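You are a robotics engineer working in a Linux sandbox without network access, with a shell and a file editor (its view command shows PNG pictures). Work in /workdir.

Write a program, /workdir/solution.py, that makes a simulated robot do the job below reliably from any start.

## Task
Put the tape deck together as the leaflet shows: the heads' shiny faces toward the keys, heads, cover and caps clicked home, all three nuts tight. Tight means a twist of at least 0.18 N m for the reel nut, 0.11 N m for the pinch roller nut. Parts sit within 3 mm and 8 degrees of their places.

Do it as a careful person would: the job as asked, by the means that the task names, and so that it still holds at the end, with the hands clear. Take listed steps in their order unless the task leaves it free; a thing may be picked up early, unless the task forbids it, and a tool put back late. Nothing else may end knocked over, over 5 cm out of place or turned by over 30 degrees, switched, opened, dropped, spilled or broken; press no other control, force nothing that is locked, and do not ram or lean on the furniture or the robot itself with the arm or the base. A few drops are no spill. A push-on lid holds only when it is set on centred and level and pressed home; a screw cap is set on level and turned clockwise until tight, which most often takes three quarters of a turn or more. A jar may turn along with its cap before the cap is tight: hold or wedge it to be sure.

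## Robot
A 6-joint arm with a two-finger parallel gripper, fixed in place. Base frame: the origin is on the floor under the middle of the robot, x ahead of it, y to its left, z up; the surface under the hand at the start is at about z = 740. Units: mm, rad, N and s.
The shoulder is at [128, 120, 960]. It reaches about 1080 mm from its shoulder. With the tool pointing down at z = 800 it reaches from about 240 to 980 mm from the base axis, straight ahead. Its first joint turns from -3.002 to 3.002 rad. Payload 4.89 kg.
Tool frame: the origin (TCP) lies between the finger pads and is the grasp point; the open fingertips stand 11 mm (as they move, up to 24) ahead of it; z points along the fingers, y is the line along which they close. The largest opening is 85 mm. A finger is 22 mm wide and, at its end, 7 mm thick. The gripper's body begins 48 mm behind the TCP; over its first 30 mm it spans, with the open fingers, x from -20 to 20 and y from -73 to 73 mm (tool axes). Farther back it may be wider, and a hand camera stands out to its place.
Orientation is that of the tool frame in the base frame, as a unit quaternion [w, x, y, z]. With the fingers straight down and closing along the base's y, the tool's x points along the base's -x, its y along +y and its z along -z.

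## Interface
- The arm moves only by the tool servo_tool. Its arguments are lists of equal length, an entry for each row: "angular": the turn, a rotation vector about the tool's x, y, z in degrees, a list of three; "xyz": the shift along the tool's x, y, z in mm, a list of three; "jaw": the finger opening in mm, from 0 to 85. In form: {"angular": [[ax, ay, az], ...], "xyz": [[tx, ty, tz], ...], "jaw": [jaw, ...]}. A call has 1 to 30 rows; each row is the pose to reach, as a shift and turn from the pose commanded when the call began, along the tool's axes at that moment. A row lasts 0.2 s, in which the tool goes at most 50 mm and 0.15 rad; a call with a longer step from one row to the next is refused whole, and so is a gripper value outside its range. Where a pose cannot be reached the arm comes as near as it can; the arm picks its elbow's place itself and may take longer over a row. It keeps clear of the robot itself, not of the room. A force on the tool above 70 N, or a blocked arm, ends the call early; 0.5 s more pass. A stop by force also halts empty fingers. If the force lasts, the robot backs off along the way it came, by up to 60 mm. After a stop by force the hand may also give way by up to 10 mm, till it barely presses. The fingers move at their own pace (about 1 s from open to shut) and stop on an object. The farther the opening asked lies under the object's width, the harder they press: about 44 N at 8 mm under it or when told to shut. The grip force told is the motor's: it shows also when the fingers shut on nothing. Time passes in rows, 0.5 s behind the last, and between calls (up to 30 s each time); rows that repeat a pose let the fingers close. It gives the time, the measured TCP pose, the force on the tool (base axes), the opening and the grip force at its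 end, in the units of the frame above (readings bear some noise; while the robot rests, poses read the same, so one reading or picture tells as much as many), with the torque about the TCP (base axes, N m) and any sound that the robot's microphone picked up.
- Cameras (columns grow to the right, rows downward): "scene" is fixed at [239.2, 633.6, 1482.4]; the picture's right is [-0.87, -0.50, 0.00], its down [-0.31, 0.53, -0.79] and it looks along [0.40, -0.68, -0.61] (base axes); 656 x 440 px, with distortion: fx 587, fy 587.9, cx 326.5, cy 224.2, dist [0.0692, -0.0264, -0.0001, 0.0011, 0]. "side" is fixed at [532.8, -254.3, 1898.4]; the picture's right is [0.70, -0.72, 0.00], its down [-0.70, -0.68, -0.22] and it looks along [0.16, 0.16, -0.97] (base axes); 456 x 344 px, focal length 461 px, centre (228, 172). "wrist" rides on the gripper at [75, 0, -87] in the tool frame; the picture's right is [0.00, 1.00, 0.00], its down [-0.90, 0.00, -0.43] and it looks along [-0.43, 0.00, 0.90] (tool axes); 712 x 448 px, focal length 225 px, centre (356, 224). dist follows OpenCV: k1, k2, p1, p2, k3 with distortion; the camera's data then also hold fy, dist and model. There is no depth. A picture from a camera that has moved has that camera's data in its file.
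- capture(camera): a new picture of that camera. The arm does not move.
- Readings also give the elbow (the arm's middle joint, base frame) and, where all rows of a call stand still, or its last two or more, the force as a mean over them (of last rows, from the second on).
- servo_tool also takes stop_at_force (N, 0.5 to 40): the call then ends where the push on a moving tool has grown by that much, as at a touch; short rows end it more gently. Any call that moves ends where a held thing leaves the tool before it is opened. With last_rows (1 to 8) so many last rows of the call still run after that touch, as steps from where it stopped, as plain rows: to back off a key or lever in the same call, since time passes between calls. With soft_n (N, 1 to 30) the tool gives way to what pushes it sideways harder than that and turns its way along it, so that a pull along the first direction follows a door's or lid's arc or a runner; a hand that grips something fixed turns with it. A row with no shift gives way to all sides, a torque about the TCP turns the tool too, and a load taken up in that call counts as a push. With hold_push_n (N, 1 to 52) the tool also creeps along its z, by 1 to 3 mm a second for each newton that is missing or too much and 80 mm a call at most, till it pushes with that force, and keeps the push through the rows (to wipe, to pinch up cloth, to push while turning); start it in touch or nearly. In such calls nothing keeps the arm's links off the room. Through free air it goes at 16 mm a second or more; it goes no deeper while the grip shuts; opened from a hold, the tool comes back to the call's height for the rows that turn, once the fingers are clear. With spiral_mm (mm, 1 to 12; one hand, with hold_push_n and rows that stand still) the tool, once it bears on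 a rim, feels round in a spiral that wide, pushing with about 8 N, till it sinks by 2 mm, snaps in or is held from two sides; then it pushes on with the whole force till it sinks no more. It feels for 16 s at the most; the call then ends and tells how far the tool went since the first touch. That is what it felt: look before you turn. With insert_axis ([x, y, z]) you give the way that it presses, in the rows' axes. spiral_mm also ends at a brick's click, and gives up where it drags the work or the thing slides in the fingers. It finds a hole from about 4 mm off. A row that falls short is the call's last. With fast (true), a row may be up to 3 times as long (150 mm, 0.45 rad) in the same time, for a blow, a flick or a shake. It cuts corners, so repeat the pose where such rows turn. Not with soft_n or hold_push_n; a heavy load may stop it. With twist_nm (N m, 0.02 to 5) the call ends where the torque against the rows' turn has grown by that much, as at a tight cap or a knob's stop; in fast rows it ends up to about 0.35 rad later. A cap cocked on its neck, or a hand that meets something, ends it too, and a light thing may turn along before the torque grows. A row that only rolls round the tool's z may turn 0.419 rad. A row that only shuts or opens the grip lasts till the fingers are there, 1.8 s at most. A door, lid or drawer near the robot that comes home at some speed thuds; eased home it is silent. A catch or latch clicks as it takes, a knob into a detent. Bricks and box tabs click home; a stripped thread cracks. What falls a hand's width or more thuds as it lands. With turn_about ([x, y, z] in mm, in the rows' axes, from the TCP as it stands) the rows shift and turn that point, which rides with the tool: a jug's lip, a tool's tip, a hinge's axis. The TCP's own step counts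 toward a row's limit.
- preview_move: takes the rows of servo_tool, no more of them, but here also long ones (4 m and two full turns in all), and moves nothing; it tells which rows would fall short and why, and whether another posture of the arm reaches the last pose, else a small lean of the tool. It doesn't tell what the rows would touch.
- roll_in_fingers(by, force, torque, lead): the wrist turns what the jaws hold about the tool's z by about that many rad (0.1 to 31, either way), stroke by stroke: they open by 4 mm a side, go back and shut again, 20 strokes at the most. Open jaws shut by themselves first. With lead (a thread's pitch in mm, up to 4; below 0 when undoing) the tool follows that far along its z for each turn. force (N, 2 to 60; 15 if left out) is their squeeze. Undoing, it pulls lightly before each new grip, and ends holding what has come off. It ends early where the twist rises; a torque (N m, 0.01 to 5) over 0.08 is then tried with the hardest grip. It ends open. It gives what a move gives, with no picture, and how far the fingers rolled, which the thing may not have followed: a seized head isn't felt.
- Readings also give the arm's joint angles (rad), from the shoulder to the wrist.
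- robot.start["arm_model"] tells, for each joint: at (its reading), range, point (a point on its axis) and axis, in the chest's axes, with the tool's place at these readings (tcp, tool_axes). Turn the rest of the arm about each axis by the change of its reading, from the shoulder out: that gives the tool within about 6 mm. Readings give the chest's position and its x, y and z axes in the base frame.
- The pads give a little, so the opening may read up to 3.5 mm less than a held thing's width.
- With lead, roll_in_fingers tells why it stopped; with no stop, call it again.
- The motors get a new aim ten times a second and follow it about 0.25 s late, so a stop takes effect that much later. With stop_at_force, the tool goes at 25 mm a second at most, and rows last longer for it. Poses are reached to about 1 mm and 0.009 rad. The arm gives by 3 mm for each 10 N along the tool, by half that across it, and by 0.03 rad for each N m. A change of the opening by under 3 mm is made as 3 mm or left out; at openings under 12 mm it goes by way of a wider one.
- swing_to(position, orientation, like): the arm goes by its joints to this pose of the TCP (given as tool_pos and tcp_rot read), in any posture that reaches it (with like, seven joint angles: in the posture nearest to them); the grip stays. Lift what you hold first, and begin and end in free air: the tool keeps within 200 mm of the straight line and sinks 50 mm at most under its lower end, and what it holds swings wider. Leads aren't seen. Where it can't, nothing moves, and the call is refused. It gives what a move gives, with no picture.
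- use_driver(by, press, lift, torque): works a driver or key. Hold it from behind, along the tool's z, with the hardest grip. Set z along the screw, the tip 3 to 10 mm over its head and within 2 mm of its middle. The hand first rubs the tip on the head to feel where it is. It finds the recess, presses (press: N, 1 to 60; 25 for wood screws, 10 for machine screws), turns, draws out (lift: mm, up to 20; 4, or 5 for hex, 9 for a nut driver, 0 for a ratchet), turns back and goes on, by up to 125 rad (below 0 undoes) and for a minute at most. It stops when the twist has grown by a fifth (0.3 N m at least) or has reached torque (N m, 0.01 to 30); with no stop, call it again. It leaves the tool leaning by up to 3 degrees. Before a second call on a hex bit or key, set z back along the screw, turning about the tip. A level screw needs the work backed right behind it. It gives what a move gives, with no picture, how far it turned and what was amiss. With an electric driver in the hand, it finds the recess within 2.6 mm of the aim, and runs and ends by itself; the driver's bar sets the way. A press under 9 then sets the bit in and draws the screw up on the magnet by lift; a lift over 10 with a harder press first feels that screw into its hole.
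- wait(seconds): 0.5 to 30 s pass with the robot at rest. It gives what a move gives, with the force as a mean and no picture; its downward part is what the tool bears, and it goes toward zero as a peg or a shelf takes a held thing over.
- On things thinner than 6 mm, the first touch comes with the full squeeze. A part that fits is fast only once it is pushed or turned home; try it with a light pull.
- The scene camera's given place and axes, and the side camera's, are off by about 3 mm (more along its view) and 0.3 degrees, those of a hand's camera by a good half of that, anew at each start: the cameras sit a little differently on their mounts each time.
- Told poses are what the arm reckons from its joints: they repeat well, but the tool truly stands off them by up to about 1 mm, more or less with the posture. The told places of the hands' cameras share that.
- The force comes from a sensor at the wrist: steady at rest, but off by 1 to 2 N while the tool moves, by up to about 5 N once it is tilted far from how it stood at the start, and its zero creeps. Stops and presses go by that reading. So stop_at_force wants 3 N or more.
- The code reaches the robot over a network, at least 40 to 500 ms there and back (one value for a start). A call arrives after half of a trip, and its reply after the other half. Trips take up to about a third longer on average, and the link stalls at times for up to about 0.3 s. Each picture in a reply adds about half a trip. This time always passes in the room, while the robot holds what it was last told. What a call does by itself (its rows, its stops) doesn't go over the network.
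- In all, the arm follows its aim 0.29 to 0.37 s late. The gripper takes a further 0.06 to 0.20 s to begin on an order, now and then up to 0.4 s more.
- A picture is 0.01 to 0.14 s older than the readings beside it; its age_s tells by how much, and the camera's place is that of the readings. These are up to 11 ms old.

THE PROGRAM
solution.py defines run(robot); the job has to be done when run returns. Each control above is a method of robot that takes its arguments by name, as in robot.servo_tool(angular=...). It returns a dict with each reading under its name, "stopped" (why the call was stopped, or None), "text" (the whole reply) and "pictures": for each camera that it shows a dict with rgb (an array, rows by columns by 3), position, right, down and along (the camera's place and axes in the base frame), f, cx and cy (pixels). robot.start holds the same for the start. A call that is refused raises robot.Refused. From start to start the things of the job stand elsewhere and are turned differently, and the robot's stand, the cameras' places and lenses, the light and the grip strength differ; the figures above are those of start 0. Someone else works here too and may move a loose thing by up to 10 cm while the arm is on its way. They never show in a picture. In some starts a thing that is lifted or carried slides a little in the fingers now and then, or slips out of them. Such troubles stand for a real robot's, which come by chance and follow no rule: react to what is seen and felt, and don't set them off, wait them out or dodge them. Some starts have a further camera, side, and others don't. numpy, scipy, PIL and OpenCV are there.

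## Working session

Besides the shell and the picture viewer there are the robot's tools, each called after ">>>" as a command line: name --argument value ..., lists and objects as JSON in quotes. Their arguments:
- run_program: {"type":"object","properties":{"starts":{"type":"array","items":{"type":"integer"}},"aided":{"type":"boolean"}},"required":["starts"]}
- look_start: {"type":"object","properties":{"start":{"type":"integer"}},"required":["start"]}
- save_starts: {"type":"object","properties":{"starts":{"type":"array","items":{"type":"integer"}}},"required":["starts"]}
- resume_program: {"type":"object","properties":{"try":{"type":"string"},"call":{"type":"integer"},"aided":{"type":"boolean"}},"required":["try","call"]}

Start 0 reads:
time_s: 0.0
tool_pos: [560.7, -127.3, 1015.3]
tcp_rot: [0.0, 0.0, 1.0, 0.0]
contact_force: [0.0, 0.0, 0.0]
ft_torque: [0.0, 0.0, 0.0]
finger_gap: 85.2
gripper_force: 0.2
joint angles: [-0.511, 0.066, 0.0, 1.834, 1.901, 1.571, -0.511]
elbow: [88.1, -8.1, 1384.0]
chest position: [-0.0, 0.1, 960.1]
chest axes: [[1.0, -0.0002, 0.0], [0.0002, 1.0, 0.0], [0.0, 0.0, 1.0]]
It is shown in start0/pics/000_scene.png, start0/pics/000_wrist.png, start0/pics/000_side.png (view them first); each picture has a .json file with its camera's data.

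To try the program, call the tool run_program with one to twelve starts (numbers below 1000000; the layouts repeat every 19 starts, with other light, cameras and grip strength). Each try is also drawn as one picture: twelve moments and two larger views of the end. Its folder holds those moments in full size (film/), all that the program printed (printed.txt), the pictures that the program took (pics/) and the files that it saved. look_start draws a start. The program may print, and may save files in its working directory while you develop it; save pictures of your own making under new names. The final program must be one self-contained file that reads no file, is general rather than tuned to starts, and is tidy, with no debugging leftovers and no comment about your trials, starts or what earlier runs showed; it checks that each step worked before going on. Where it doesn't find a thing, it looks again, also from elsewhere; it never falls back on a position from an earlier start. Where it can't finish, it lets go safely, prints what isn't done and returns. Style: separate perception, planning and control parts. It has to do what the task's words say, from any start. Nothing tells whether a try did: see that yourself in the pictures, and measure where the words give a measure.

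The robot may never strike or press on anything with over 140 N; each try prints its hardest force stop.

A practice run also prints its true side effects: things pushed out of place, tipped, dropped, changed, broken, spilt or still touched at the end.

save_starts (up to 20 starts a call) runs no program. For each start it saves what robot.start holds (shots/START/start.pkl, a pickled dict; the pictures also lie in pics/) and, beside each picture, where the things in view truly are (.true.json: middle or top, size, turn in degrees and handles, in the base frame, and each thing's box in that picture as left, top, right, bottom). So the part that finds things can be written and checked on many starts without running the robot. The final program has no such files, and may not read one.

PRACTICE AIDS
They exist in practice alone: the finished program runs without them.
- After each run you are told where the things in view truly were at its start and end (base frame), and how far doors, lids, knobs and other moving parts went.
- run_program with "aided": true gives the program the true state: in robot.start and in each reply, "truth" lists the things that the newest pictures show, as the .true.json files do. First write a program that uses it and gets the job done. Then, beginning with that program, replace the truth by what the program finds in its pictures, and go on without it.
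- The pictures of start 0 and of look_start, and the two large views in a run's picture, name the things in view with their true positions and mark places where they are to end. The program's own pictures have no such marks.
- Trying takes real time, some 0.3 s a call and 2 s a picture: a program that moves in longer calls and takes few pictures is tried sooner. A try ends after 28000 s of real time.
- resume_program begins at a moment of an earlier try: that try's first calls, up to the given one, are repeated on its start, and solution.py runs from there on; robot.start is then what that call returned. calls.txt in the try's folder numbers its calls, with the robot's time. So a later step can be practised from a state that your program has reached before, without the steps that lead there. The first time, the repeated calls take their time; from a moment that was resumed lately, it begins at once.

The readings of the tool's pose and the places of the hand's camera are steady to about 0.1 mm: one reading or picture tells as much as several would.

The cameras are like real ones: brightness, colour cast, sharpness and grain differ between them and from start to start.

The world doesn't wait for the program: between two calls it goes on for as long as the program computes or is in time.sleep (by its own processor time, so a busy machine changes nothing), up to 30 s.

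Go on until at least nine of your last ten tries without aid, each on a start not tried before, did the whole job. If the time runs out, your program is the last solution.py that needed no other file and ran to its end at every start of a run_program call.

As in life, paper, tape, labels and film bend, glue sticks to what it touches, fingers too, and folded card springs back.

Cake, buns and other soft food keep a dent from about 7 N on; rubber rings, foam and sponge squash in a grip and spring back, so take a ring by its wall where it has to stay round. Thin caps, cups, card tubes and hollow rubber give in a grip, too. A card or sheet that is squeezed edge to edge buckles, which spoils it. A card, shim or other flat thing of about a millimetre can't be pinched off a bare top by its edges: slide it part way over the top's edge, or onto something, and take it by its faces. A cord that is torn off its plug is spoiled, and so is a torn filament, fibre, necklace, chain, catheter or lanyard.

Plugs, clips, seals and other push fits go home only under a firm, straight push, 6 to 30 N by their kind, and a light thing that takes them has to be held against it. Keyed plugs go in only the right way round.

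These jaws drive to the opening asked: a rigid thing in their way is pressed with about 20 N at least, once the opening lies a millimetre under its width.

```bash
cd /workdir; ls -laR . | head -50; cat start0/pics/*.json; nproc; free -g; python3 -c "import cv2, scipy, numpy; print(cv2.__version__, scipy.__version__, numpy.__version__)"; pip list 2>/dev/null
```

```text
.:
total 16
drwxr-xr-x  4 agent agent 4096 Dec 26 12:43 .
drwxr-xr-x 22 root  root  4096 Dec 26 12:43 ..
drwxr-xr-x  2 agent agent 4096 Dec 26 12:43 pics
drwxr-xr-x  3 agent agent 4096 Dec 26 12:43 start0

./pics:
total 8
drwxr-xr-x 2 agent agent 4096 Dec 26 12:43 .
drwxr-xr-x 4 agent agent 4096 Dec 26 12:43 ..

./start0:
total 12
drwxr-xr-x 3 agent agent 4096 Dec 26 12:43 .
drwxr-xr-x 4 agent agent 4096 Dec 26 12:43 ..
drwxr-xr-x 2 agent agent 4096 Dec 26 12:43 pics

./start0/pics:
total 1144
drwxr-xr-x 2 agent agent   4096 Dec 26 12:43 .
drwxr-xr-x 3 agent agent   4096 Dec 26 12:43 ..
-rw-r--r-- 1 agent agent    274 Jan  1  1970 000_scene.json
-rw-r--r-- 1 agent agent 445937 Jan  1  1970 000_scene.png
-rw-r--r-- 1 agent agent    196 Jan  1  1970 000_side.json
-rw-r--r-- 1 agent agent 301948 Jan  1  1970 000_side.png
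-rw-r--r-- 1 agent agent    195 Jan  1  1970 000_wrist.json
-rw-r--r-- 1 agent agent 398624 Jan  1  1970 000_wrist.png
{"position": [239.2, 633.6, 1482.4], "right": [-0.8653, -0.5012, 0.0], "down": [-0.3077, 0.5313, -0.7893], "along": [0.3956, -0.683, -0.614], "f": 587.0, "cx": 326.5, "cy": 224.2, "fy": 587.9, "dist": [0.0692, -0.0264, -0.0001, 0.0011, 0], "model": "radial", "age_s": 0.116}{"position": [532.8, -254.3, 1898.4], "right": [0.6981, -0.716, 0.0], "down": [-0.6978, -0.6803, -0.2242], "along": [0.1605, 0.1565, -0.9745], "f": 461.3, "cx": 228.0, "cy": 172.0, "age_s": 0.122}{"position": [486.4, -127.5, 1103.2], "right": [0.001, 1.0, -0.0017], "down": [0.9026, -0.0002, 0.4306], "along": [0.4306, -0.0019, -0.9026], "f": 225.3, "cx": 356.0, "cy": 224.0, "age_s": 0.107}2
               total        used        free      shared  buff/cache   available
Mem:               3           0           3           0           0           3
Swap:              0           0           0
4.12.0 1.16.1 2.3.5
```

View /workdir/start0/pics/000_scene.png

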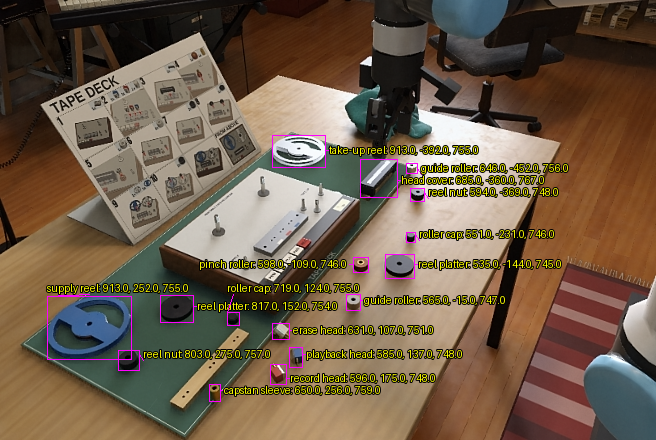

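View /workdir/start0/pics/000_wrist.png

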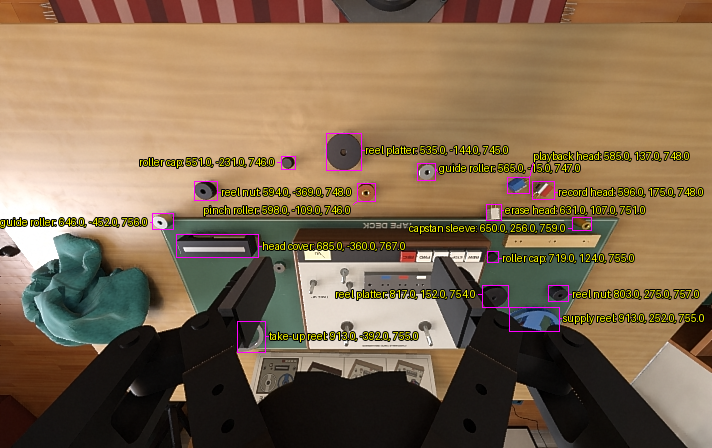

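View /workdir/start0/pics/000_side.png

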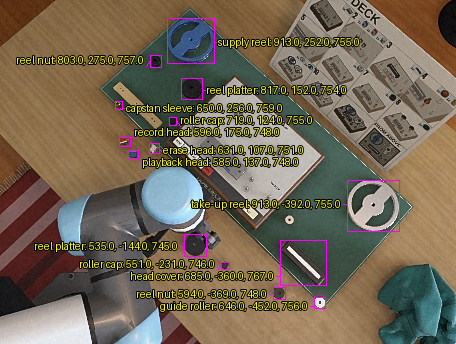

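>>> save_starts --starts '[0,1,2,3,4,5,6,7,8,9,10,11,12,13,14,15,16,17,18]'

```text
shots/0: start.pkl, pics/000_scene.true.json, pics/000_wrist.true.json, pics/000_side.true.json
shots/1: start.pkl, pics/000_scene.true.json, pics/000_wrist.true.json, pics/000_side.true.json
shots/2: start.pkl, pics/000_scene.true.json, pics/000_wrist.true.json, pics/000_side.true.json
shots/3: start.pkl, pics/000_scene.true.json, pics/000_wrist.true.json, pics/000_side.true.json
shots/4: start.pkl, pics/000_scene.true.json, pics/000_wrist.true.json, pics/000_side.true.json
shots/5: start.pkl, pics/000_scene.true.json, pics/000_wrist.true.json, pics/000_side.true.json
shots/6: start.pkl, pics/000_scene.true.json, pics/000_wrist.true.json, pics/000_side.true.json
shots/7: start.pkl, pics/000_scene.true.json, pics/000_wrist.true.json, pics/000_side.true.json
shots/8: start.pkl, pics/000_scene.true.json, pics/000_wrist.true.json, pics/000_side.true.json
shots/9: start.pkl, pics/000_scene.true.json, pics/000_wrist.true.json, pics/000_side.true.json
shots/10: start.pkl, pics/000_scene.true.json, pics/000_wrist.true.json, pics/000_side.true.json
shots/11: start.pkl, pics/000_scene.true.json, pics/000_wrist.true.json, pics/000_side.true.json
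shots/12: start.pkl, pics/000_scene.true.json, pics/000_wrist.true.json, pics/000_side.true.json
shots/13: start.pkl, pics/000_scene.true.json, pics/000_wrist.true.json, pics/000_side.true.json
shots/14: start.pkl, pics/000_scene.true.json, pics/000_wrist.true.json, pics/000_side.true.json
shots/15: start.pkl, pics/000_scene.true.json, pics/000_wrist.true.json, pics/000_side.true.json
shots/16: start.pkl, pics/000_scene.true.json, pics/000_wrist.true.json, pics/000_side.true.json
shots/17: start.pkl, pics/000_scene.true.json, pics/000_wrist.true.json, pics/000_side.true.json
shots/18: start.pkl, pics/000_scene.true.json, pics/000_wrist.true.json, pics/000_side.true.json
```

>>> look_start --start 1

```text
time_s: 0.0
tool_pos: [472.7, -192.9, 1057.3]
tcp_rot: [-0.001, -0.001, 1.0, -0.001]
contact_force: [0.0, 0.0, 0.0]
ft_torque: [0.0, 0.0, 0.0]
finger_gap: 85.2
gripper_force: 0.1
joint angles: [-0.735, -0.112, 0.0, 1.897, 1.784, 1.573, -0.737]
elbow: [29.2, 37.1, 1382.0]
chest position: [-0.1, 0.1, 960.0]
chest axes: [[1.0, -0.0002, 0.0], [0.0002, 1.0, 0.0], [0.0, 0.0, 1.0]]
pictures: runs/002_start1/pics/000_scene.png, runs/002_start1/pics/000_wrist.png, runs/002_start1/pics/000_side.png
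```

```bash
cd /workdir; ls -R shots/0 runs; for f in shots/0/pics/*.true.json; do echo $f; python3 -c "
import json,sys
d=json.load(open('$f'))
if isinstance(d,list):
    for t in d: print(t)
else:
    for k,v in d.items():
        print(k)
        if isinstance(v,list):
            for t in v: print('  ',t)
        else: print(v)
"; done; python3 -c "
import pickle
d=pickle.load(open('shots/0/start.pkl','rb'))
for k,v in d.items():
    if k=='pictures':
        for c,p in v.items(): print(c,{a:(b.shape if a=='rgb' else b) for a,b in p.items()})
    else: print(k,repr(v))
"
```

```text
runs:
002_start1

runs/002_start1:
pics

runs/002_start1/pics:
000_scene.json
000_scene.png
000_side.json
000_side.png
000_wrist.json
000_wrist.png

shots/0:
pics
start.pkl

shots/0/pics:
000_scene.json
000_scene.png
000_scene.true.json
000_side.json
000_side.png
000_side.true.json
000_wrist.json
000_wrist.png
000_wrist.true.json
shots/0/pics/000_scene.true.json
time_s
0.0
things
   {'name': 'reel platter', 'centre': [817.0, 152.0, 754.0], 'size': [54.0, 54.0, 10.0], 'yaw': -90.0, 'tilt': 0, 'foot_top_z': [749.0, 759.0], 'box': [160, 295, 193, 322]}
   {'name': 'supply reel', 'centre': [913.0, 252.0, 755.0], 'size': [127.0, 127.0, 12.0], 'yaw': -90.0, 'tilt': 0, 'foot_top_z': [749.0, 761.0], 'box': [47, 296, 131, 359]}
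   {'name': 'guide roller', 'centre': [565.0, -15.0, 747.0], 'size': [24.0, 24.0, 14.0], 'yaw': -17.0, 'tilt': 0, 'foot_top_z': [740.0, 754.0], 'box': [346, 294, 360, 310]}
   {'name': 'reel platter', 'centre': [535.0, -144.0, 745.0], 'size': [54.0, 54.0, 10.0], 'yaw': 98.0, 'tilt': 0, 'foot_top_z': [740.0, 750.0], 'box': [385, 254, 414, 278]}
   {'name': 'take-up reel', 'centre': [913.0, -392.0, 755.0], 'size': [127.0, 127.0, 12.0], 'yaw': -90.0, 'tilt': 0, 'foot_top_z': [749.0, 761.0], 'box': [272, 135, 325, 167]}
   {'name': 'guide roller', 'centre': [646.0, -452.0, 756.0], 'size': [24.0, 24.0, 14.0], 'yaw': -128.0, 'tilt': 0, 'foot_top_z': [749.0, 763.0], 'box': [406, 163, 417, 173]}
   {'name': 'capstan sleeve', 'centre': [650.0, 256.0, 759.0], 'size': [14.0, 14.0, 20.0], 'yaw': -61.0, 'tilt': 0, 'foot_top_z': [749.0, 769.0], 'box': [209, 384, 220, 401]}
   {'name': 'pinch roller', 'centre': [598.0, -109.0, 746.0], 'size': [28.0, 28.0, 13.0], 'yaw': 12.0, 'tilt': 0, 'foot_top_z': [740.0, 753.0], 'box': [353, 257, 368, 272]}
   {'name': 'reel nut', 'centre': [803.0, 275.0, 757.0], 'size': [28.0, 28.0, 17.0], 'yaw': -90.0, 'tilt': 0, 'foot_top_z': [749.0, 766.0], 'box': [118, 350, 139, 370]}
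   {'name': 'roller cap', 'centre': [719.0, 124.0, 755.0], 'size': [18.0, 18.0, 12.0], 'yaw': -111.0, 'tilt': 0, 'foot_top_z': [749.0, 761.0], 'box': [227, 312, 239, 325]}
   {'name': 'reel nut', 'centre': [594.0, -369.0, 748.0], 'size': [28.0, 28.0, 17.0], 'yaw': -121.0, 'tilt': 0, 'foot_top_z': [740.0, 757.0], 'box': [410, 188, 424, 201]}
   {'name': 'roller cap', 'centre': [551.0, -231.0, 746.0], 'size': [18.0, 18.0, 12.0], 'yaw': 138.0, 'tilt': 0, 'foot_top_z': [740.0, 752.0], 'box': [406, 232, 415, 242]}
   {'name': 'erase head', 'centre': [631.0, 107.0, 751.0], 'size': [16.0, 18.0, 26.0], 'yaw': 180.0, 'tilt': 62, 'foot_top_z': [738.0, 764.0], 'box': [272, 323, 289, 339]}
   {'name': 'record head', 'centre': [596.0, 175.0, 748.0], 'size': [16.0, 18.0, 26.0], 'yaw': -101.0, 'tilt': 90, 'foot_top_z': [740.0, 756.0], 'box': [270, 364, 286, 384]}
   {'name': 'playback head', 'centre': [585.0, 137.0, 748.0], 'size': [16.0, 18.0, 26.0], 'yaw': 56.0, 'tilt': 90, 'foot_top_z': [740.0, 756.0], 'box': [289, 347, 302, 367]}
   {'name': 'head cover', 'centre': [685.0, -360.0, 767.0], 'size': [118.0, 32.0, 33.0], 'yaw': -90.0, 'tilt': 0, 'foot_top_z': [751.0, 784.0], 'box': [360, 159, 397, 197]}
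shots/0/pics/000_side.true.json
time_s
0.0
things
   {'name': 'reel platter', 'centre': [817.0, 152.0, 754.0], 'size': [54.0, 54.0, 10.0], 'yaw': -90.0, 'tilt': 0, 'foot_top_z': [749.0, 759.0], 'box': [181, 78, 202, 99]}
   {'name': 'supply reel', 'centre': [913.0, 252.0, 755.0], 'size': [127.0, 127.0, 12.0], 'yaw': -90.0, 'tilt': 0, 'foot_top_z': [749.0, 761.0], 'box': [167, 18, 214, 63]}
   {'name': 'guide roller', 'centre': [565.0, -15.0, 747.0], 'size': [24.0, 24.0, 14.0], 'yaw': -17.0, 'tilt': 0, 'foot_top_z': [740.0, 754.0]}
   {'name': 'reel platter', 'centre': [535.0, -144.0, 745.0], 'size': [54.0, 54.0, 10.0], 'yaw': 98.0, 'tilt': 0, 'foot_top_z': [740.0, 750.0], 'box': [184, 234, 206, 256]}
   {'name': 'take-up reel', 'centre': [913.0, -392.0, 755.0], 'size': [127.0, 127.0, 12.0], 'yaw': -90.0, 'tilt': 0, 'foot_top_z': [749.0, 761.0], 'box': [347, 180, 399, 231]}
   {'name': 'guide roller', 'centre': [646.0, -452.0, 756.0], 'size': [24.0, 24.0, 14.0], 'yaw': -128.0, 'tilt': 0, 'foot_top_z': [749.0, 763.0], 'box': [314, 297, 325, 308]}
   {'name': 'capstan sleeve', 'centre': [650.0, 256.0, 759.0], 'size': [14.0, 14.0, 20.0], 'yaw': -61.0, 'tilt': 0, 'foot_top_z': [749.0, 769.0], 'box': [115, 101, 122, 109]}
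   {'name': 'pinch roller', 'centre': [598.0, -109.0, 746.0], 'size': [28.0, 28.0, 13.0], 'yaw': 12.0, 'tilt': 0, 'foot_top_z': [740.0, 753.0]}
   {'name': 'reel nut', 'centre': [803.0, 275.0, 757.0], 'size': [28.0, 28.0, 17.0], 'yaw': -90.0, 'tilt': 0, 'foot_top_z': [749.0, 766.0], 'box': [150, 55, 161, 67]}
   {'name': 'roller cap', 'centre': [719.0, 124.0, 755.0], 'size': [18.0, 18.0, 12.0], 'yaw': -111.0, 'tilt': 0, 'foot_top_z': [749.0, 761.0], 'box': [169, 117, 176, 125]}
   {'name': 'reel nut', 'centre': [594.0, -369.0, 748.0], 'size': [28.0, 28.0, 17.0], 'yaw': -121.0, 'tilt': 0, 'foot_top_z': [740.0, 757.0], 'box': [273, 287, 285, 299]}
   {'name': 'roller cap', 'centre': [551.0, -231.0, 746.0], 'size': [18.0, 18.0, 12.0], 'yaw': 138.0, 'tilt': 0, 'foot_top_z': [740.0, 752.0], 'box': [221, 262, 229, 269]}
   {'name': 'erase head', 'centre': [631.0, 107.0, 751.0], 'size': [16.0, 18.0, 26.0], 'yaw': 180.0, 'tilt': 62, 'foot_top_z': [738.0, 764.0], 'box': [149, 143, 159, 153]}
   {'name': 'record head', 'centre': [596.0, 175.0, 748.0], 'size': [16.0, 18.0, 26.0], 'yaw': -101.0, 'tilt': 90, 'foot_top_z': [740.0, 756.0], 'box': [119, 137, 130, 146]}
   {'name': 'playback head', 'centre': [585.0, 137.0, 748.0], 'size': [16.0, 18.0, 26.0], 'yaw': 56.0, 'tilt': 90, 'foot_top_z': [740.0, 756.0], 'box': [127, 150, 138, 158]}
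   {'name': 'head cover', 'centre': [685.0, -360.0, 767.0], 'size': [118.0, 32.0, 33.0], 'yaw': -90.0, 'tilt': 0, 'foot_top_z': [751.0, 784.0], 'box': [280, 240, 326, 285]}
shots/0/pics/000_wrist.true.json
time_s
0.0
things
   {'name': 'reel platter', 'centre': [817.0, 152.0, 754.0], 'size': [54.0, 54.0, 10.0], 'yaw': -90.0, 'tilt': 0, 'foot_top_z': [749.0, 759.0], 'box': [482, 285, 508, 307]}
   {'name': 'supply reel', 'centre': [913.0, 252.0, 755.0], 'size': [127.0, 127.0, 12.0], 'yaw': -90.0, 'tilt': 0, 'foot_top_z': [749.0, 761.0], 'box': [509, 307, 559, 331]}
   {'name': 'guide roller', 'centre': [565.0, -15.0, 747.0], 'size': [24.0, 24.0, 14.0], 'yaw': -17.0, 'tilt': 0, 'foot_top_z': [740.0, 754.0], 'box': [417, 163, 435, 180]}
   {'name': 'reel platter', 'centre': [535.0, -144.0, 745.0], 'size': [54.0, 54.0, 10.0], 'yaw': 98.0, 'tilt': 0, 'foot_top_z': [740.0, 750.0], 'box': [326, 133, 361, 170]}
   {'name': 'take-up reel', 'centre': [913.0, -392.0, 755.0], 'size': [127.0, 127.0, 12.0], 'yaw': -90.0, 'tilt': 0, 'foot_top_z': [749.0, 761.0], 'box': [237, 321, 265, 352]}
   {'name': 'guide roller', 'centre': [646.0, -452.0, 756.0], 'size': [24.0, 24.0, 14.0], 'yaw': -128.0, 'tilt': 0, 'foot_top_z': [749.0, 763.0], 'box': [152, 213, 173, 229]}
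   {'name': 'capstan sleeve', 'centre': [650.0, 256.0, 759.0], 'size': [14.0, 14.0, 20.0], 'yaw': -61.0, 'tilt': 0, 'foot_top_z': [749.0, 769.0], 'box': [572, 217, 591, 230]}
   {'name': 'pinch roller', 'centre': [598.0, -109.0, 746.0], 'size': [28.0, 28.0, 13.0], 'yaw': 12.0, 'tilt': 0, 'foot_top_z': [740.0, 753.0], 'box': [357, 183, 375, 201]}
   {'name': 'reel nut', 'centre': [803.0, 275.0, 757.0], 'size': [28.0, 28.0, 17.0], 'yaw': -90.0, 'tilt': 0, 'foot_top_z': [749.0, 766.0], 'box': [548, 285, 568, 301]}
   {'name': 'roller cap', 'centre': [719.0, 124.0, 755.0], 'size': [18.0, 18.0, 12.0], 'yaw': -111.0, 'tilt': 0, 'foot_top_z': [749.0, 761.0], 'box': [487, 251, 498, 262]}
   {'name': 'reel nut', 'centre': [594.0, -369.0, 748.0], 'size': [28.0, 28.0, 17.0], 'yaw': -121.0, 'tilt': 0, 'foot_top_z': [740.0, 757.0], 'box': [194, 181, 217, 200]}
   {'name': 'roller cap', 'centre': [551.0, -231.0, 746.0], 'size': [18.0, 18.0, 12.0], 'yaw': 138.0, 'tilt': 0, 'foot_top_z': [740.0, 752.0], 'box': [281, 156, 295, 169]}
   {'name': 'erase head', 'centre': [631.0, 107.0, 751.0], 'size': [16.0, 18.0, 26.0], 'yaw': 180.0, 'tilt': 62, 'foot_top_z': [738.0, 764.0], 'box': [486, 204, 501, 220]}
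   {'name': 'record head', 'centre': [596.0, 175.0, 748.0], 'size': [16.0, 18.0, 26.0], 'yaw': -101.0, 'tilt': 90, 'foot_top_z': [740.0, 756.0], 'box': [532, 181, 554, 199]}
   {'name': 'playback head', 'centre': [585.0, 137.0, 748.0], 'size': [16.0, 18.0, 26.0], 'yaw': 56.0, 'tilt': 90, 'foot_top_z': [740.0, 756.0], 'box': [507, 177, 529, 193]}
   {'name': 'head cover', 'centre': [685.0, -360.0, 767.0], 'size': [118.0, 32.0, 33.0], 'yaw': -90.0, 'tilt': 0, 'foot_top_z': [751.0, 784.0], 'box': [176, 234, 258, 257]}
stopped None
text 'time_s: 0.0\ntool_pos: [560.7, -127.3, 1015.3]\ntcp_rot: [0.0, 0.0, 1.0, 0.0]\ncontact_force: [0.0, 0.0, 0.0]\nft_torque: [0.0, 0.0, 0.0]\nfinger_gap: 85.2\ngripper_force: 0.2\njoint angles: [-0.511, 0.066, 0.0, 1.834, 1.901, 1.571, -0.511]\nelbow: [88.1, -8.1, 1384.0]\nchest position: [-0.0, 0.1, 960.1]\nchest axes: [[1.0, -0.0002, 0.0], [0.0002, 1.0, 0.0], [0.0, 0.0, 1.0]]'
time_s 0.0
tool_pos [560.7, -127.3, 1015.3]
tcp_rot [0.0, 0.0, 1.0, 0.0]
contact_force [0.0, 0.0, 0.0]
ft_torque [0.0, 0.0, 0.0]
finger_gap 85.2
gripper_force 0.2
joint angles [-0.511, 0.066, 0.0, 1.834, 1.901, 1.571, -0.511]
elbow [88.1, -8.1, 1384.0]
chest position [-0.0, 0.1, 960.1]
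chest axes [[1.0, -0.0002, 0.0], [0.0002, 1.0, 0.0], [0.0, 0.0, 1.0]]
scene {'position': array([ 239.2,  633.6, 1482.4]), 'right': array([-0.8653, -0.5012,  0.    ]), 'down': array([-0.3077,  0.5313, -0.7893]), 'along': array([ 0.3956, -0.683 , -0.614 ]), 'f': 587.0, 'cx': 326.5, 'cy': 224.2, 'fy': 587.9, 'dist': array([ 0.0692, -0.0264, -0.0001,  0.0011,  0.    ]), 'model': 'radial', 'age_s': 0.116, 'rgb': (440, 656, 3)}
wrist {'position': array([ 486.4, -127.5, 1103.2]), 'right': array([ 0.001 ,  1.    , -0.0017]), 'down': array([ 9.026e-01, -2.000e-04,  4.306e-01]), 'along': array([ 0.4306, -0.0019, -0.9026]), 'f': 225.3, 'cx': 356.0, 'cy': 224.0, 'age_s': 0.107, 'rgb': (448, 712, 3)}
side {'position': array([ 532.8, -254.3, 1898.4]), 'right': array([ 0.6981, -0.716 ,  0.    ]), 'down': array([-0.6978, -0.6803, -0.2242]), 'along': array([ 0.1605,  0.1565, -0.9745]), 'f': 461.3, 'cx': 228.0, 'cy': 172.0, 'age_s': 0.122, 'rgb': (344, 456, 3)}
arm_model {'at': [-0.51103, 0.0658, 0.0, 1.83434, 1.90049, 1.57097, -0.51086], 'range': [[-2.96706, 2.96706], [-1.65806, 1.95477], [0.0, 0.0], [0.03491, 2.86234], [-1.15192, 4.76475], [-2.96706, 2.96706], [-3.05433, 3.05433]], 'point': [[60.0, 0.0, 0.0], [127.5, 120.4, 0.0], [127.5, 120.4, 0.0], [87.8, -7.6, 424.1], [411.3, -189.0, 297.3], [473.4, -78.2, 297.3], [560.7, -127.2, 197.3]], 'axis': [[0.0, 0.0, 1.0], [0.4891, 0.8722, 0.0], [0.0, 0.0, 0.0], [0.4891, 0.8722, 0.0], [-0.4891, -0.8722, 0.0], [-0.8722, 0.4891, -0.0004], [0.0002, -0.0004, -1.0]], 'slides': [False, False, False, False, False, False, False], 'tcp': [560.7, -127.2, 55.3], 'tool_axes': [[-1.0, 0.0002, -0.0002], [0.0002, 1.0, -0.0004], [0.0002, -0.0004, -1.0]]}
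```

View /workdir/runs/002_start1/pics/000_scene.png

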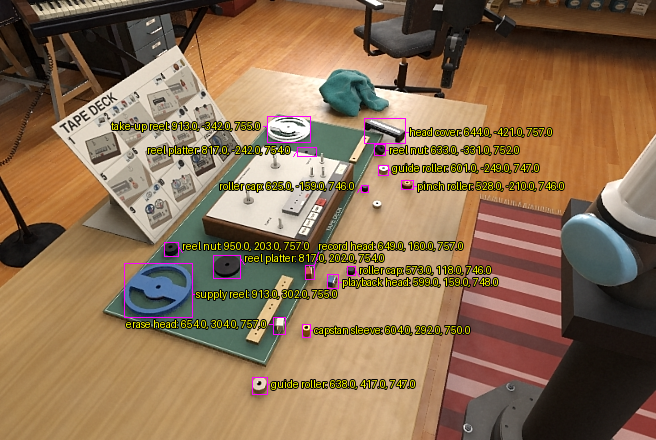

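```bash
cd /workdir; cat > dump.py <<'E'
import json,glob,pickle
for s in range(19):
    th={}
    for c in ['scene','wrist','side']:
        try: d=json.load(open(f'shots/{s}/pics/000_{c}.true.json'))
        except: continue
        for t in d['things']:
            th[(t['name'],tuple(t['centre']))]=t
    d=pickle.load(open(f'shots/{s}/start.pkl','rb'))
    print('==',s,d['tool_pos'],d['chest position'],list(d['pictures']),[ (p['rgb'].shape[:2],p['f']) for p in d['pictures'].values()])
    print('; '.join(f"{k[0]} {int(t['centre'][0])},{int(t['centre'][1])},{int(t['centre'][2])} y{int(t['yaw'])}"+(f" T{t['tilt']}" if t['tilt'] else '') for k,t in sorted(th.items())))
E
python3 dump.py; python3 -c "
from PIL import Image
im=Image.open('shots/0/pics/000_scene.png').crop((30,20,280,250)).resize((1250,1150),Image.LANCZOS); im.save('/tmp/a.png')"
```

```text
== 0 [560.7, -127.3, 1015.3] [-0.0, 0.1, 960.1] ['scene', 'wrist', 'side'] [((440, 656), 587.0), ((448, 712), 225.3), ((344, 456), 461.3)]
capstan sleeve 650,256,759 y-61; erase head 631,107,751 y180 T62; guide roller 565,-15,747 y-17; guide roller 646,-452,756 y-128; head cover 685,-360,767 y-90; pinch roller 598,-109,746 y12; playback head 585,137,748 y56 T90; record head 596,175,748 y-101 T90; reel nut 594,-369,748 y-121; reel nut 803,275,757 y-90; reel platter 535,-144,745 y98; reel platter 817,152,754 y-90; roller cap 551,-231,746 y138; roller cap 719,124,755 y-111; supply reel 913,252,755 y-90; take-up reel 913,-392,755 y-90
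== 1 [472.7, -192.9, 1057.3] [-0.1, 0.1, 960.0] ['scene', 'wrist', 'side'] [((440, 656), 471.2), ((448, 712), 225.3), ((344, 456), 432.7)]
capstan sleeve 604,292,750 y-11; erase head 654,304,757 y62 T90; guide roller 601,-249,747 y52; guide roller 638,417,747 y-21; head cover 644,-421,757 y161; pinch roller 528,-210,746 y158; playback head 599,159,748 y-160 T90; record head 649,160,757 y82 T90; reel nut 633,-331,752 y91 T30; reel nut 950,203,757 y-11; reel platter 817,-242,754 y-90; reel platter 817,202,754 y-90; roller cap 573,118,746 y108; roller cap 625,-159,746 y114; supply reel 913,302,755 y-90; take-up reel 913,-342,755 y-90
== 2 [587.3, 59.3, 1061.9] [-0.0, -0.0, 960.1] ['scene', 'wrist', 'side'] [((440, 656), 493.6), ((448, 712), 225.3), ((344, 456), 472.6)]
capstan sleeve 669,357,759 y88; erase head 663,288,757 y91 T90; guide roller 642,-329,752 y-32 T31; guide roller 687,533,747 y-27; head cover 547,-149,761 y-2 T90; pinch roller 603,-243,755 y36; playback head 598,384,757 y70 T90; record head 543,366,748 y-82 T90; reel nut 753,-265,757 y-90; reel nut 753,425,757 y-90; reel platter 767,-142,754 y-90; reel platter 767,302,754 y-90; roller cap 597,-293,755 y107; roller cap 612,299,755 y-73; supply reel 863,402,755 y-90; take-up reel 863,-242,755 y-90
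== 3 [307.7, 531.6, 1107.7] [0.0, 0.1, 960.0] ['scene', 'wrist', 'side'] [((440, 656), 499.0), ((448, 712), 225.3), ((344, 456), 449.5)]
capstan sleeve 362,532,759 y-72; erase head 268,553,750 y-143 T65; guide roller 176,714,747 y-126; guide roller 813,109,747 y-170; head cover 704,194,767 y-45; pinch roller 505,106,746 y-168; playback head 344,443,748 y64 T90; record head 220,593,748 y119 T90; reel nut 338,727,757 y-45; reel nut 826,239,757 y-45; reel platter 435,650,754 y-45; reel platter 749,336,754 y-45; roller cap 308,626,755 y48; roller cap 543,244,746 y-147; supply reel 432,788,755 y-45; take-up reel 887,333,755 y-45
== 4 [557.2, 59.0, 1067.5] [0.2, 0.2, 960.0] ['scene', 'wrist', 'side'] [((440, 656), 530.8), ((448, 712), 225.3), ((344, 456), 454.0)]
capstan sleeve 636,139,750 y-117; erase head 598,190,748 y-40 T90; guide roller 654,387,752 y171 T35; guide roller 677,-446,747 y-109; head cover 655,-328,761 y-25 T27; pinch roller 745,-275,755 y-90; playback head 674,160,757 y151 T90; record head 597,123,748 y49 T90; reel nut 707,-400,757 y87; reel nut 803,325,757 y-90; reel platter 594,-131,745 y-28; reel platter 817,202,754 y-90; roller cap 543,210,746 y90; roller cap 784,-206,755 y87; supply reel 913,302,755 y-90; take-up reel 913,-342,755 y-90
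== 5 [530.6, 180.6, 1072.6] [-0.0, -0.1, 960.0] ['scene', 'wrist', 'side'] [((440, 656), 557.6), ((448, 712), 225.3), ((344, 456), 367.1)]
capstan sleeve 615,220,759 y77; erase head 580,287,748 y-80 T90; guide roller 635,-444,747 y106; guide roller 666,376,756 y-113; head cover 635,-310,767 y-90; pinch roller 640,-211,755 y-55; playback head 604,322,757 y-179 T90; record head 655,173,757 y4 T90; reel nut 583,-376,752 y-138 T28; reel nut 753,325,757 y-90; reel platter 458,-104,745 y-50; reel platter 767,202,754 y-90; roller cap 557,184,746 y135; roller cap 562,-243,746 y-126; supply reel 863,302,755 y-90; take-up reel 863,-342,755 y-90
== 6 [397.8, 291.9, 1094.4] [-0.1, 0.3, 959.9] ['scene', 'wrist', 'side'] [((440, 656), 491.3), ((448, 712), 225.3), ((344, 456), 443.4)]
capstan sleeve 654,229,759 y-151; erase head 707,290,757 y20 T90; guide roller 633,-216,751 y82 T25; guide roller 648,403,756 y8; head cover 589,-56,757 y76; pinch roller 745,-225,755 y-90; playback head 712,350,757 y-20 T90; record head 599,250,748 y-180 T90; reel nut 756,-159,757 y90; reel nut 803,375,757 y-90; reel platter 817,-192,754 y-90; reel platter 817,252,754 y-90; roller cap 530,270,746 y74; roller cap 655,-378,750 y-150 T38; supply reel 913,352,755 y-90; take-up reel 913,-292,755 y-90
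== 7 [631.1, 70.4, 1043.2] [-0.1, -0.0, 960.1] ['scene', 'wrist', 'side'] [((440, 656), 504.3), ((448, 712), 225.3), ((344, 456), 453.2)]
capstan sleeve 241,701,759 y72; erase head 337,639,757 y-174 T90; guide roller 124,559,747 y139; guide roller 764,290,756 y-45; head cover 604,250,756 y-53 T180; pinch roller 489,303,746 y174; playback head 301,616,757 y-126 T90; record head 280,653,757 y-138 T90; reel nut 302,833,757 y-45; reel nut 758,205,748 y23; reel platter 399,756,754 y-45; reel platter 713,442,754 y-45; roller cap 283,547,746 y128; roller cap 725,329,755 y-45; supply reel 396,895,755 y-45; take-up reel 852,439,755 y-45
== 8 [412.4, 199.4, 1060.4] [-0.1, 0.0, 960.0] ['scene', 'wrist', 'side'] [((440, 656), 557.3), ((448, 712), 225.3), ((344, 456), 377.6)]
capstan sleeve 507,232,750 y-158; erase head 531,288,749 y158 T90; guide roller 548,-222,756 y126; guide roller 550,452,747 y118; head cover 487,-26,755 y38 T29; pinch roller 551,-314,755 y-64; playback head 516,383,748 y104 T90; record head 491,167,748 y45 T90; reel nut 612,-395,748 y10; reel nut 703,375,757 y-90; reel platter 717,-192,754 y-90; reel platter 717,252,754 y-90; roller cap 572,223,755 y23; roller cap 612,-340,755 y75; supply reel 813,352,755 y-90; take-up reel 813,-292,755 y-90
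== 9 [543.2, -96.1, 1011.9] [0.1, 0.0, 960.1] ['scene', 'wrist', 'side'] [((440, 656), 447.2), ((448, 712), 225.3), ((344, 456), 424.4)]
capstan sleeve 477,184,750 y158; erase head 520,239,748 y102 T90; guide roller 419,-194,747 y-162; guide roller 429,386,747 y106; head cover 481,-145,756 y-153 T180; pinch roller 466,-79,746 y-6; playback head 612,217,757 y-100 T90; record head 508,304,748 y44 T90; reel nut 559,-378,753 y-152 T40; reel nut 703,375,757 y-90; reel platter 717,-192,754 y-90; reel platter 717,252,754 y-90; roller cap 537,-270,750 y-114 T40; roller cap 613,264,755 y156; supply reel 813,352,755 y-90; take-up reel 813,-292,755 y-90
== 10 [550.3, -90.5, 1058.1] [-0.0, 0.1, 960.0] ['scene', 'wrist', 'side'] [((440, 656), 507.6), ((448, 712), 225.3), ((344, 456), 472.6)]
capstan sleeve 443,148,750 y54; erase head 555,162,757 y-30 T90; guide roller 439,-304,747 y152; guide roller 574,426,747 y121; head cover 474,-57,757 y87; pinch roller 519,-413,755 y-85; playback head 478,294,748 y26 T90; record head 448,198,748 y-102 T90; reel nut 653,-365,757 y-90; reel nut 653,325,757 y-90; reel platter 667,-242,754 y-90; reel platter 667,202,754 y-90; roller cap 425,-139,746 y-27; roller cap 595,290,755 y-90; supply reel 763,302,755 y-90; take-up reel 763,-342,755 y-90
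== 11 [583.5, -60.3, 1069.1] [-0.1, -0.0, 960.1] ['scene', 'wrist', 'side'] [((440, 656), 504.0), ((448, 712), 225.3), ((344, 456), 431.8)]
capstan sleeve 645,175,759 y-90; erase head 523,171,748 y65 T90; guide roller 361,261,747 y-126; guide roller 612,-500,747 y-130; head cover 585,-360,767 y-90; pinch roller 498,-374,746 y141; playback head 511,111,748 y134 T90; record head 559,272,757 y-142 T90; reel nut 703,-415,757 y-90; reel nut 703,275,757 y-90; reel platter 717,-292,754 y-90; reel platter 717,152,754 y-90; roller cap 525,63,746 y157; roller cap 532,-421,749 y-91 T90; supply reel 813,252,755 y-90; take-up reel 813,-392,755 y-90
== 12 [515.2, 11.7, 1118.0] [-0.1, 0.0, 959.9] ['scene', 'wrist', 'side'] [((440, 656), 587.0), ((448, 712), 225.3), ((344, 456), 390.1)]
capstan sleeve 550,325,759 y101; erase head 529,295,748 y-169 T90; guide roller 536,-309,752 y165 T29; guide roller 639,439,747 y-39; head cover 585,-310,767 y-90; pinch roller 505,-63,746 y-67; playback head 589,163,757 y26 T90; record head 621,299,757 y-91 T90; reel nut 443,-369,748 y-160; reel nut 703,325,757 y-90; reel platter 717,-242,754 y-90; reel platter 717,202,754 y-90; roller cap 457,136,746 y-168; roller cap 597,-210,755 y84; supply reel 813,302,755 y-90; take-up reel 892,-334,754 y91 T7
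== 13 [392.9, 437.4, 1033.2] [-0.2, -0.0, 960.1] ['scene', 'wrist', 'side'] [((440, 656), 519.9), ((448, 712), 225.3), ((344, 456), 448.1)]
capstan sleeve 496,310,750 y88; erase head 543,361,748 y-46 T90; guide roller 571,-71,747 y139; guide roller 604,388,756 y100; head cover 581,-252,756 y94 T90; pinch roller 586,-352,751 y122 T26; playback head 594,216,757 y168 T90; record head 554,161,748 y-135 T90; reel nut 518,-148,748 y94; reel nut 753,375,757 y-90; reel platter 767,-192,754 y-90; reel platter 767,252,754 y-90; roller cap 655,208,755 y-148; roller cap 674,-397,746 y-175; supply reel 863,352,755 y-90; take-up reel 863,-292,755 y-90
== 14 [383.4, -357.4, 1099.4] [-0.1, 0.2, 959.8] ['scene', 'wrist', 'side'] [((440, 656), 529.0), ((448, 712), 225.3), ((344, 456), 353.5)]
capstan sleeve 587,190,750 y61; erase head 556,169,748 y-154 T90; guide roller 495,305,747 y72; guide roller 657,-337,756 y-53; head cover 557,-199,755 y-107 T29; pinch roller 628,-276,755 y-65; playback head 537,239,748 y-156 T90; record head 549,205,748 y180 T90; reel nut 649,-458,757 y156; reel nut 753,275,757 y-90; reel platter 767,-292,754 y-90; reel platter 767,152,754 y-90; roller cap 511,113,746 y-162; roller cap 588,-386,750 y7 T42; supply reel 863,252,755 y-90; take-up reel 863,-392,755 y-90
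== 15 [624.7, 19.1, 1120.3] [-0.1, 0.0, 960.0] ['scene', 'wrist', 'side'] [((440, 656), 500.5), ((448, 712), 225.3), ((344, 456), 350.3)]
capstan sleeve 633,176,759 y-157; erase head 568,227,748 y109 T90; guide roller 508,-22,747 y-73; guide roller 658,-255,756 y102; head cover 558,-307,756 y-109 T90; pinch roller 629,-444,746 y-14; playback head 586,130,752 y173 T111; record head 542,286,748 y-166 T90; reel nut 753,-365,757 y-90; reel nut 753,325,757 y-90; reel platter 767,-242,754 y-90; reel platter 767,202,754 y-90; roller cap 532,-162,746 y147; roller cap 611,247,755 y20; supply reel 863,302,755 y-90; take-up reel 863,-342,755 y-90
== 16 [557.7, -55.6, 1115.6] [0.2, 0.1, 960.1] ['scene', 'wrist', 'side'] [((440, 656), 552.6), ((448, 712), 225.3), ((344, 456), 362.1)]
capstan sleeve 596,166,759 y5; erase head 511,118,748 y-95 T90; guide roller 539,431,747 y-112; guide roller 592,-213,756 y-162; head cover 518,-349,762 y177 T6; pinch roller 539,-413,753 y38 T35; playback head 618,309,757 y169 T90; record head 521,293,748 y-61 T90; reel nut 403,-252,748 y6; reel nut 703,325,757 y-90; reel platter 492,-45,745 y-162; reel platter 717,202,754 y-90; roller cap 432,123,746 y119; roller cap 645,-330,755 y-90; supply reel 894,302,754 y-7 T7; take-up reel 813,-342,755 y-90
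== 17 [544.4, 110.7, 1085.7] [-0.0, 0.0, 960.0] ['scene', 'wrist', 'side'] [((440, 656), 527.9), ((448, 712), 225.3), ((344, 456), 451.6)]
capstan sleeve 547,223,759 y134; erase head 511,307,748 y-99 T90; guide roller 444,-140,747 y-107; guide roller 607,438,747 y-47; head cover 585,-310,767 y-90; pinch roller 487,-85,746 y-174; playback head 615,240,757 y-151 T90; record head 525,258,748 y-155 T90; reel nut 512,-246,748 y3; reel nut 703,325,757 y-90; reel platter 717,-242,754 y-90; reel platter 717,202,754 y-90; roller cap 426,148,746 y-50; roller cap 513,-343,746 y-130 T180; supply reel 813,302,755 y-90; take-up reel 813,-342,755 y-90
== 18 [564.5, 201.2, 1111.4] [0.1, -0.2, 960.0] ['scene', 'wrist', 'side'] [((440, 656), 587.0), ((448, 712), 225.3), ((344, 456), 421.9)]
capstan sleeve 546,175,750 y142; erase head 655,375,757 y29 T90; guide roller 588,-203,747 y158; guide roller 766,478,747 y-23; head cover 685,-260,767 y-90; pinch roller 745,-225,755 y-90; playback head 731,218,757 y40 T90; record head 718,375,757 y130 T90; reel nut 667,-397,748 y92; reel nut 803,375,757 y-90; reel platter 817,-192,754 y-90; reel platter 817,252,754 y-90; roller cap 580,223,746 y3; roller cap 719,-394,746 y-169; supply reel 913,352,755 y-90; take-up reel 913,-292,755 y-90
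```

View /tmp/a.png

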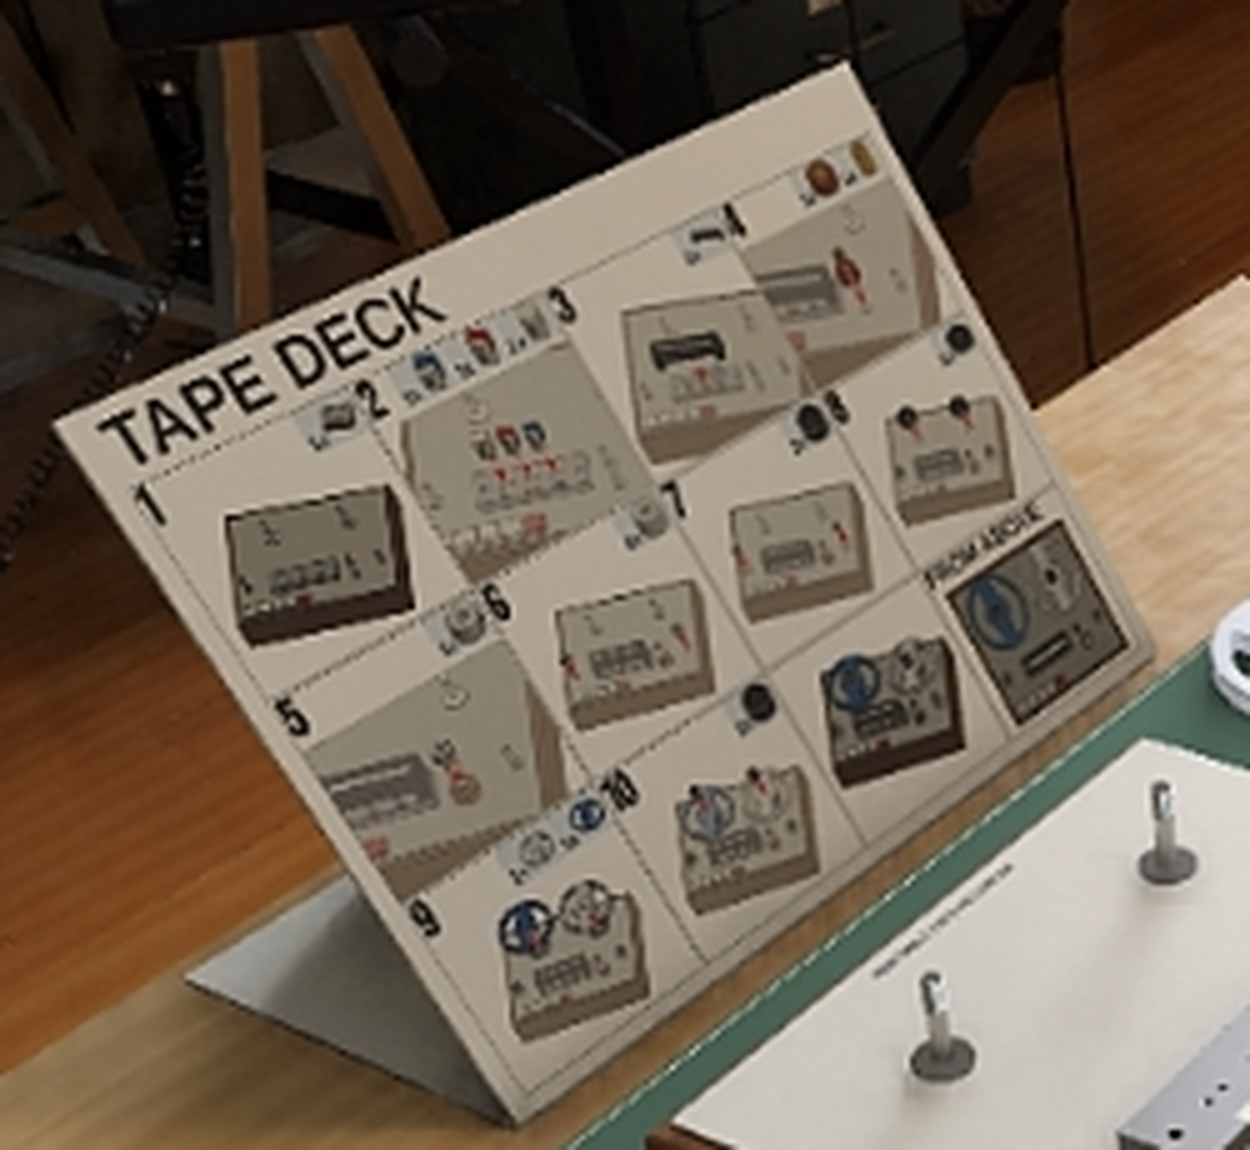

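```bash
cd /workdir; python3 -c "
from PIL import Image
for k,ss in enumerate([range(0,6),range(6,12),range(12,19)]):
    M=Image.new('RGB',(656*3,440*(3 if k==2 else 2)))
    for i,s in enumerate(ss):
        M.paste(Image.open(f'shots/{s}/pics/000_scene.png'),(656*(i%3),440*(i//3)))
    M.save(f'/tmp/m{k}.png')
"
```

```text
(no output)
```

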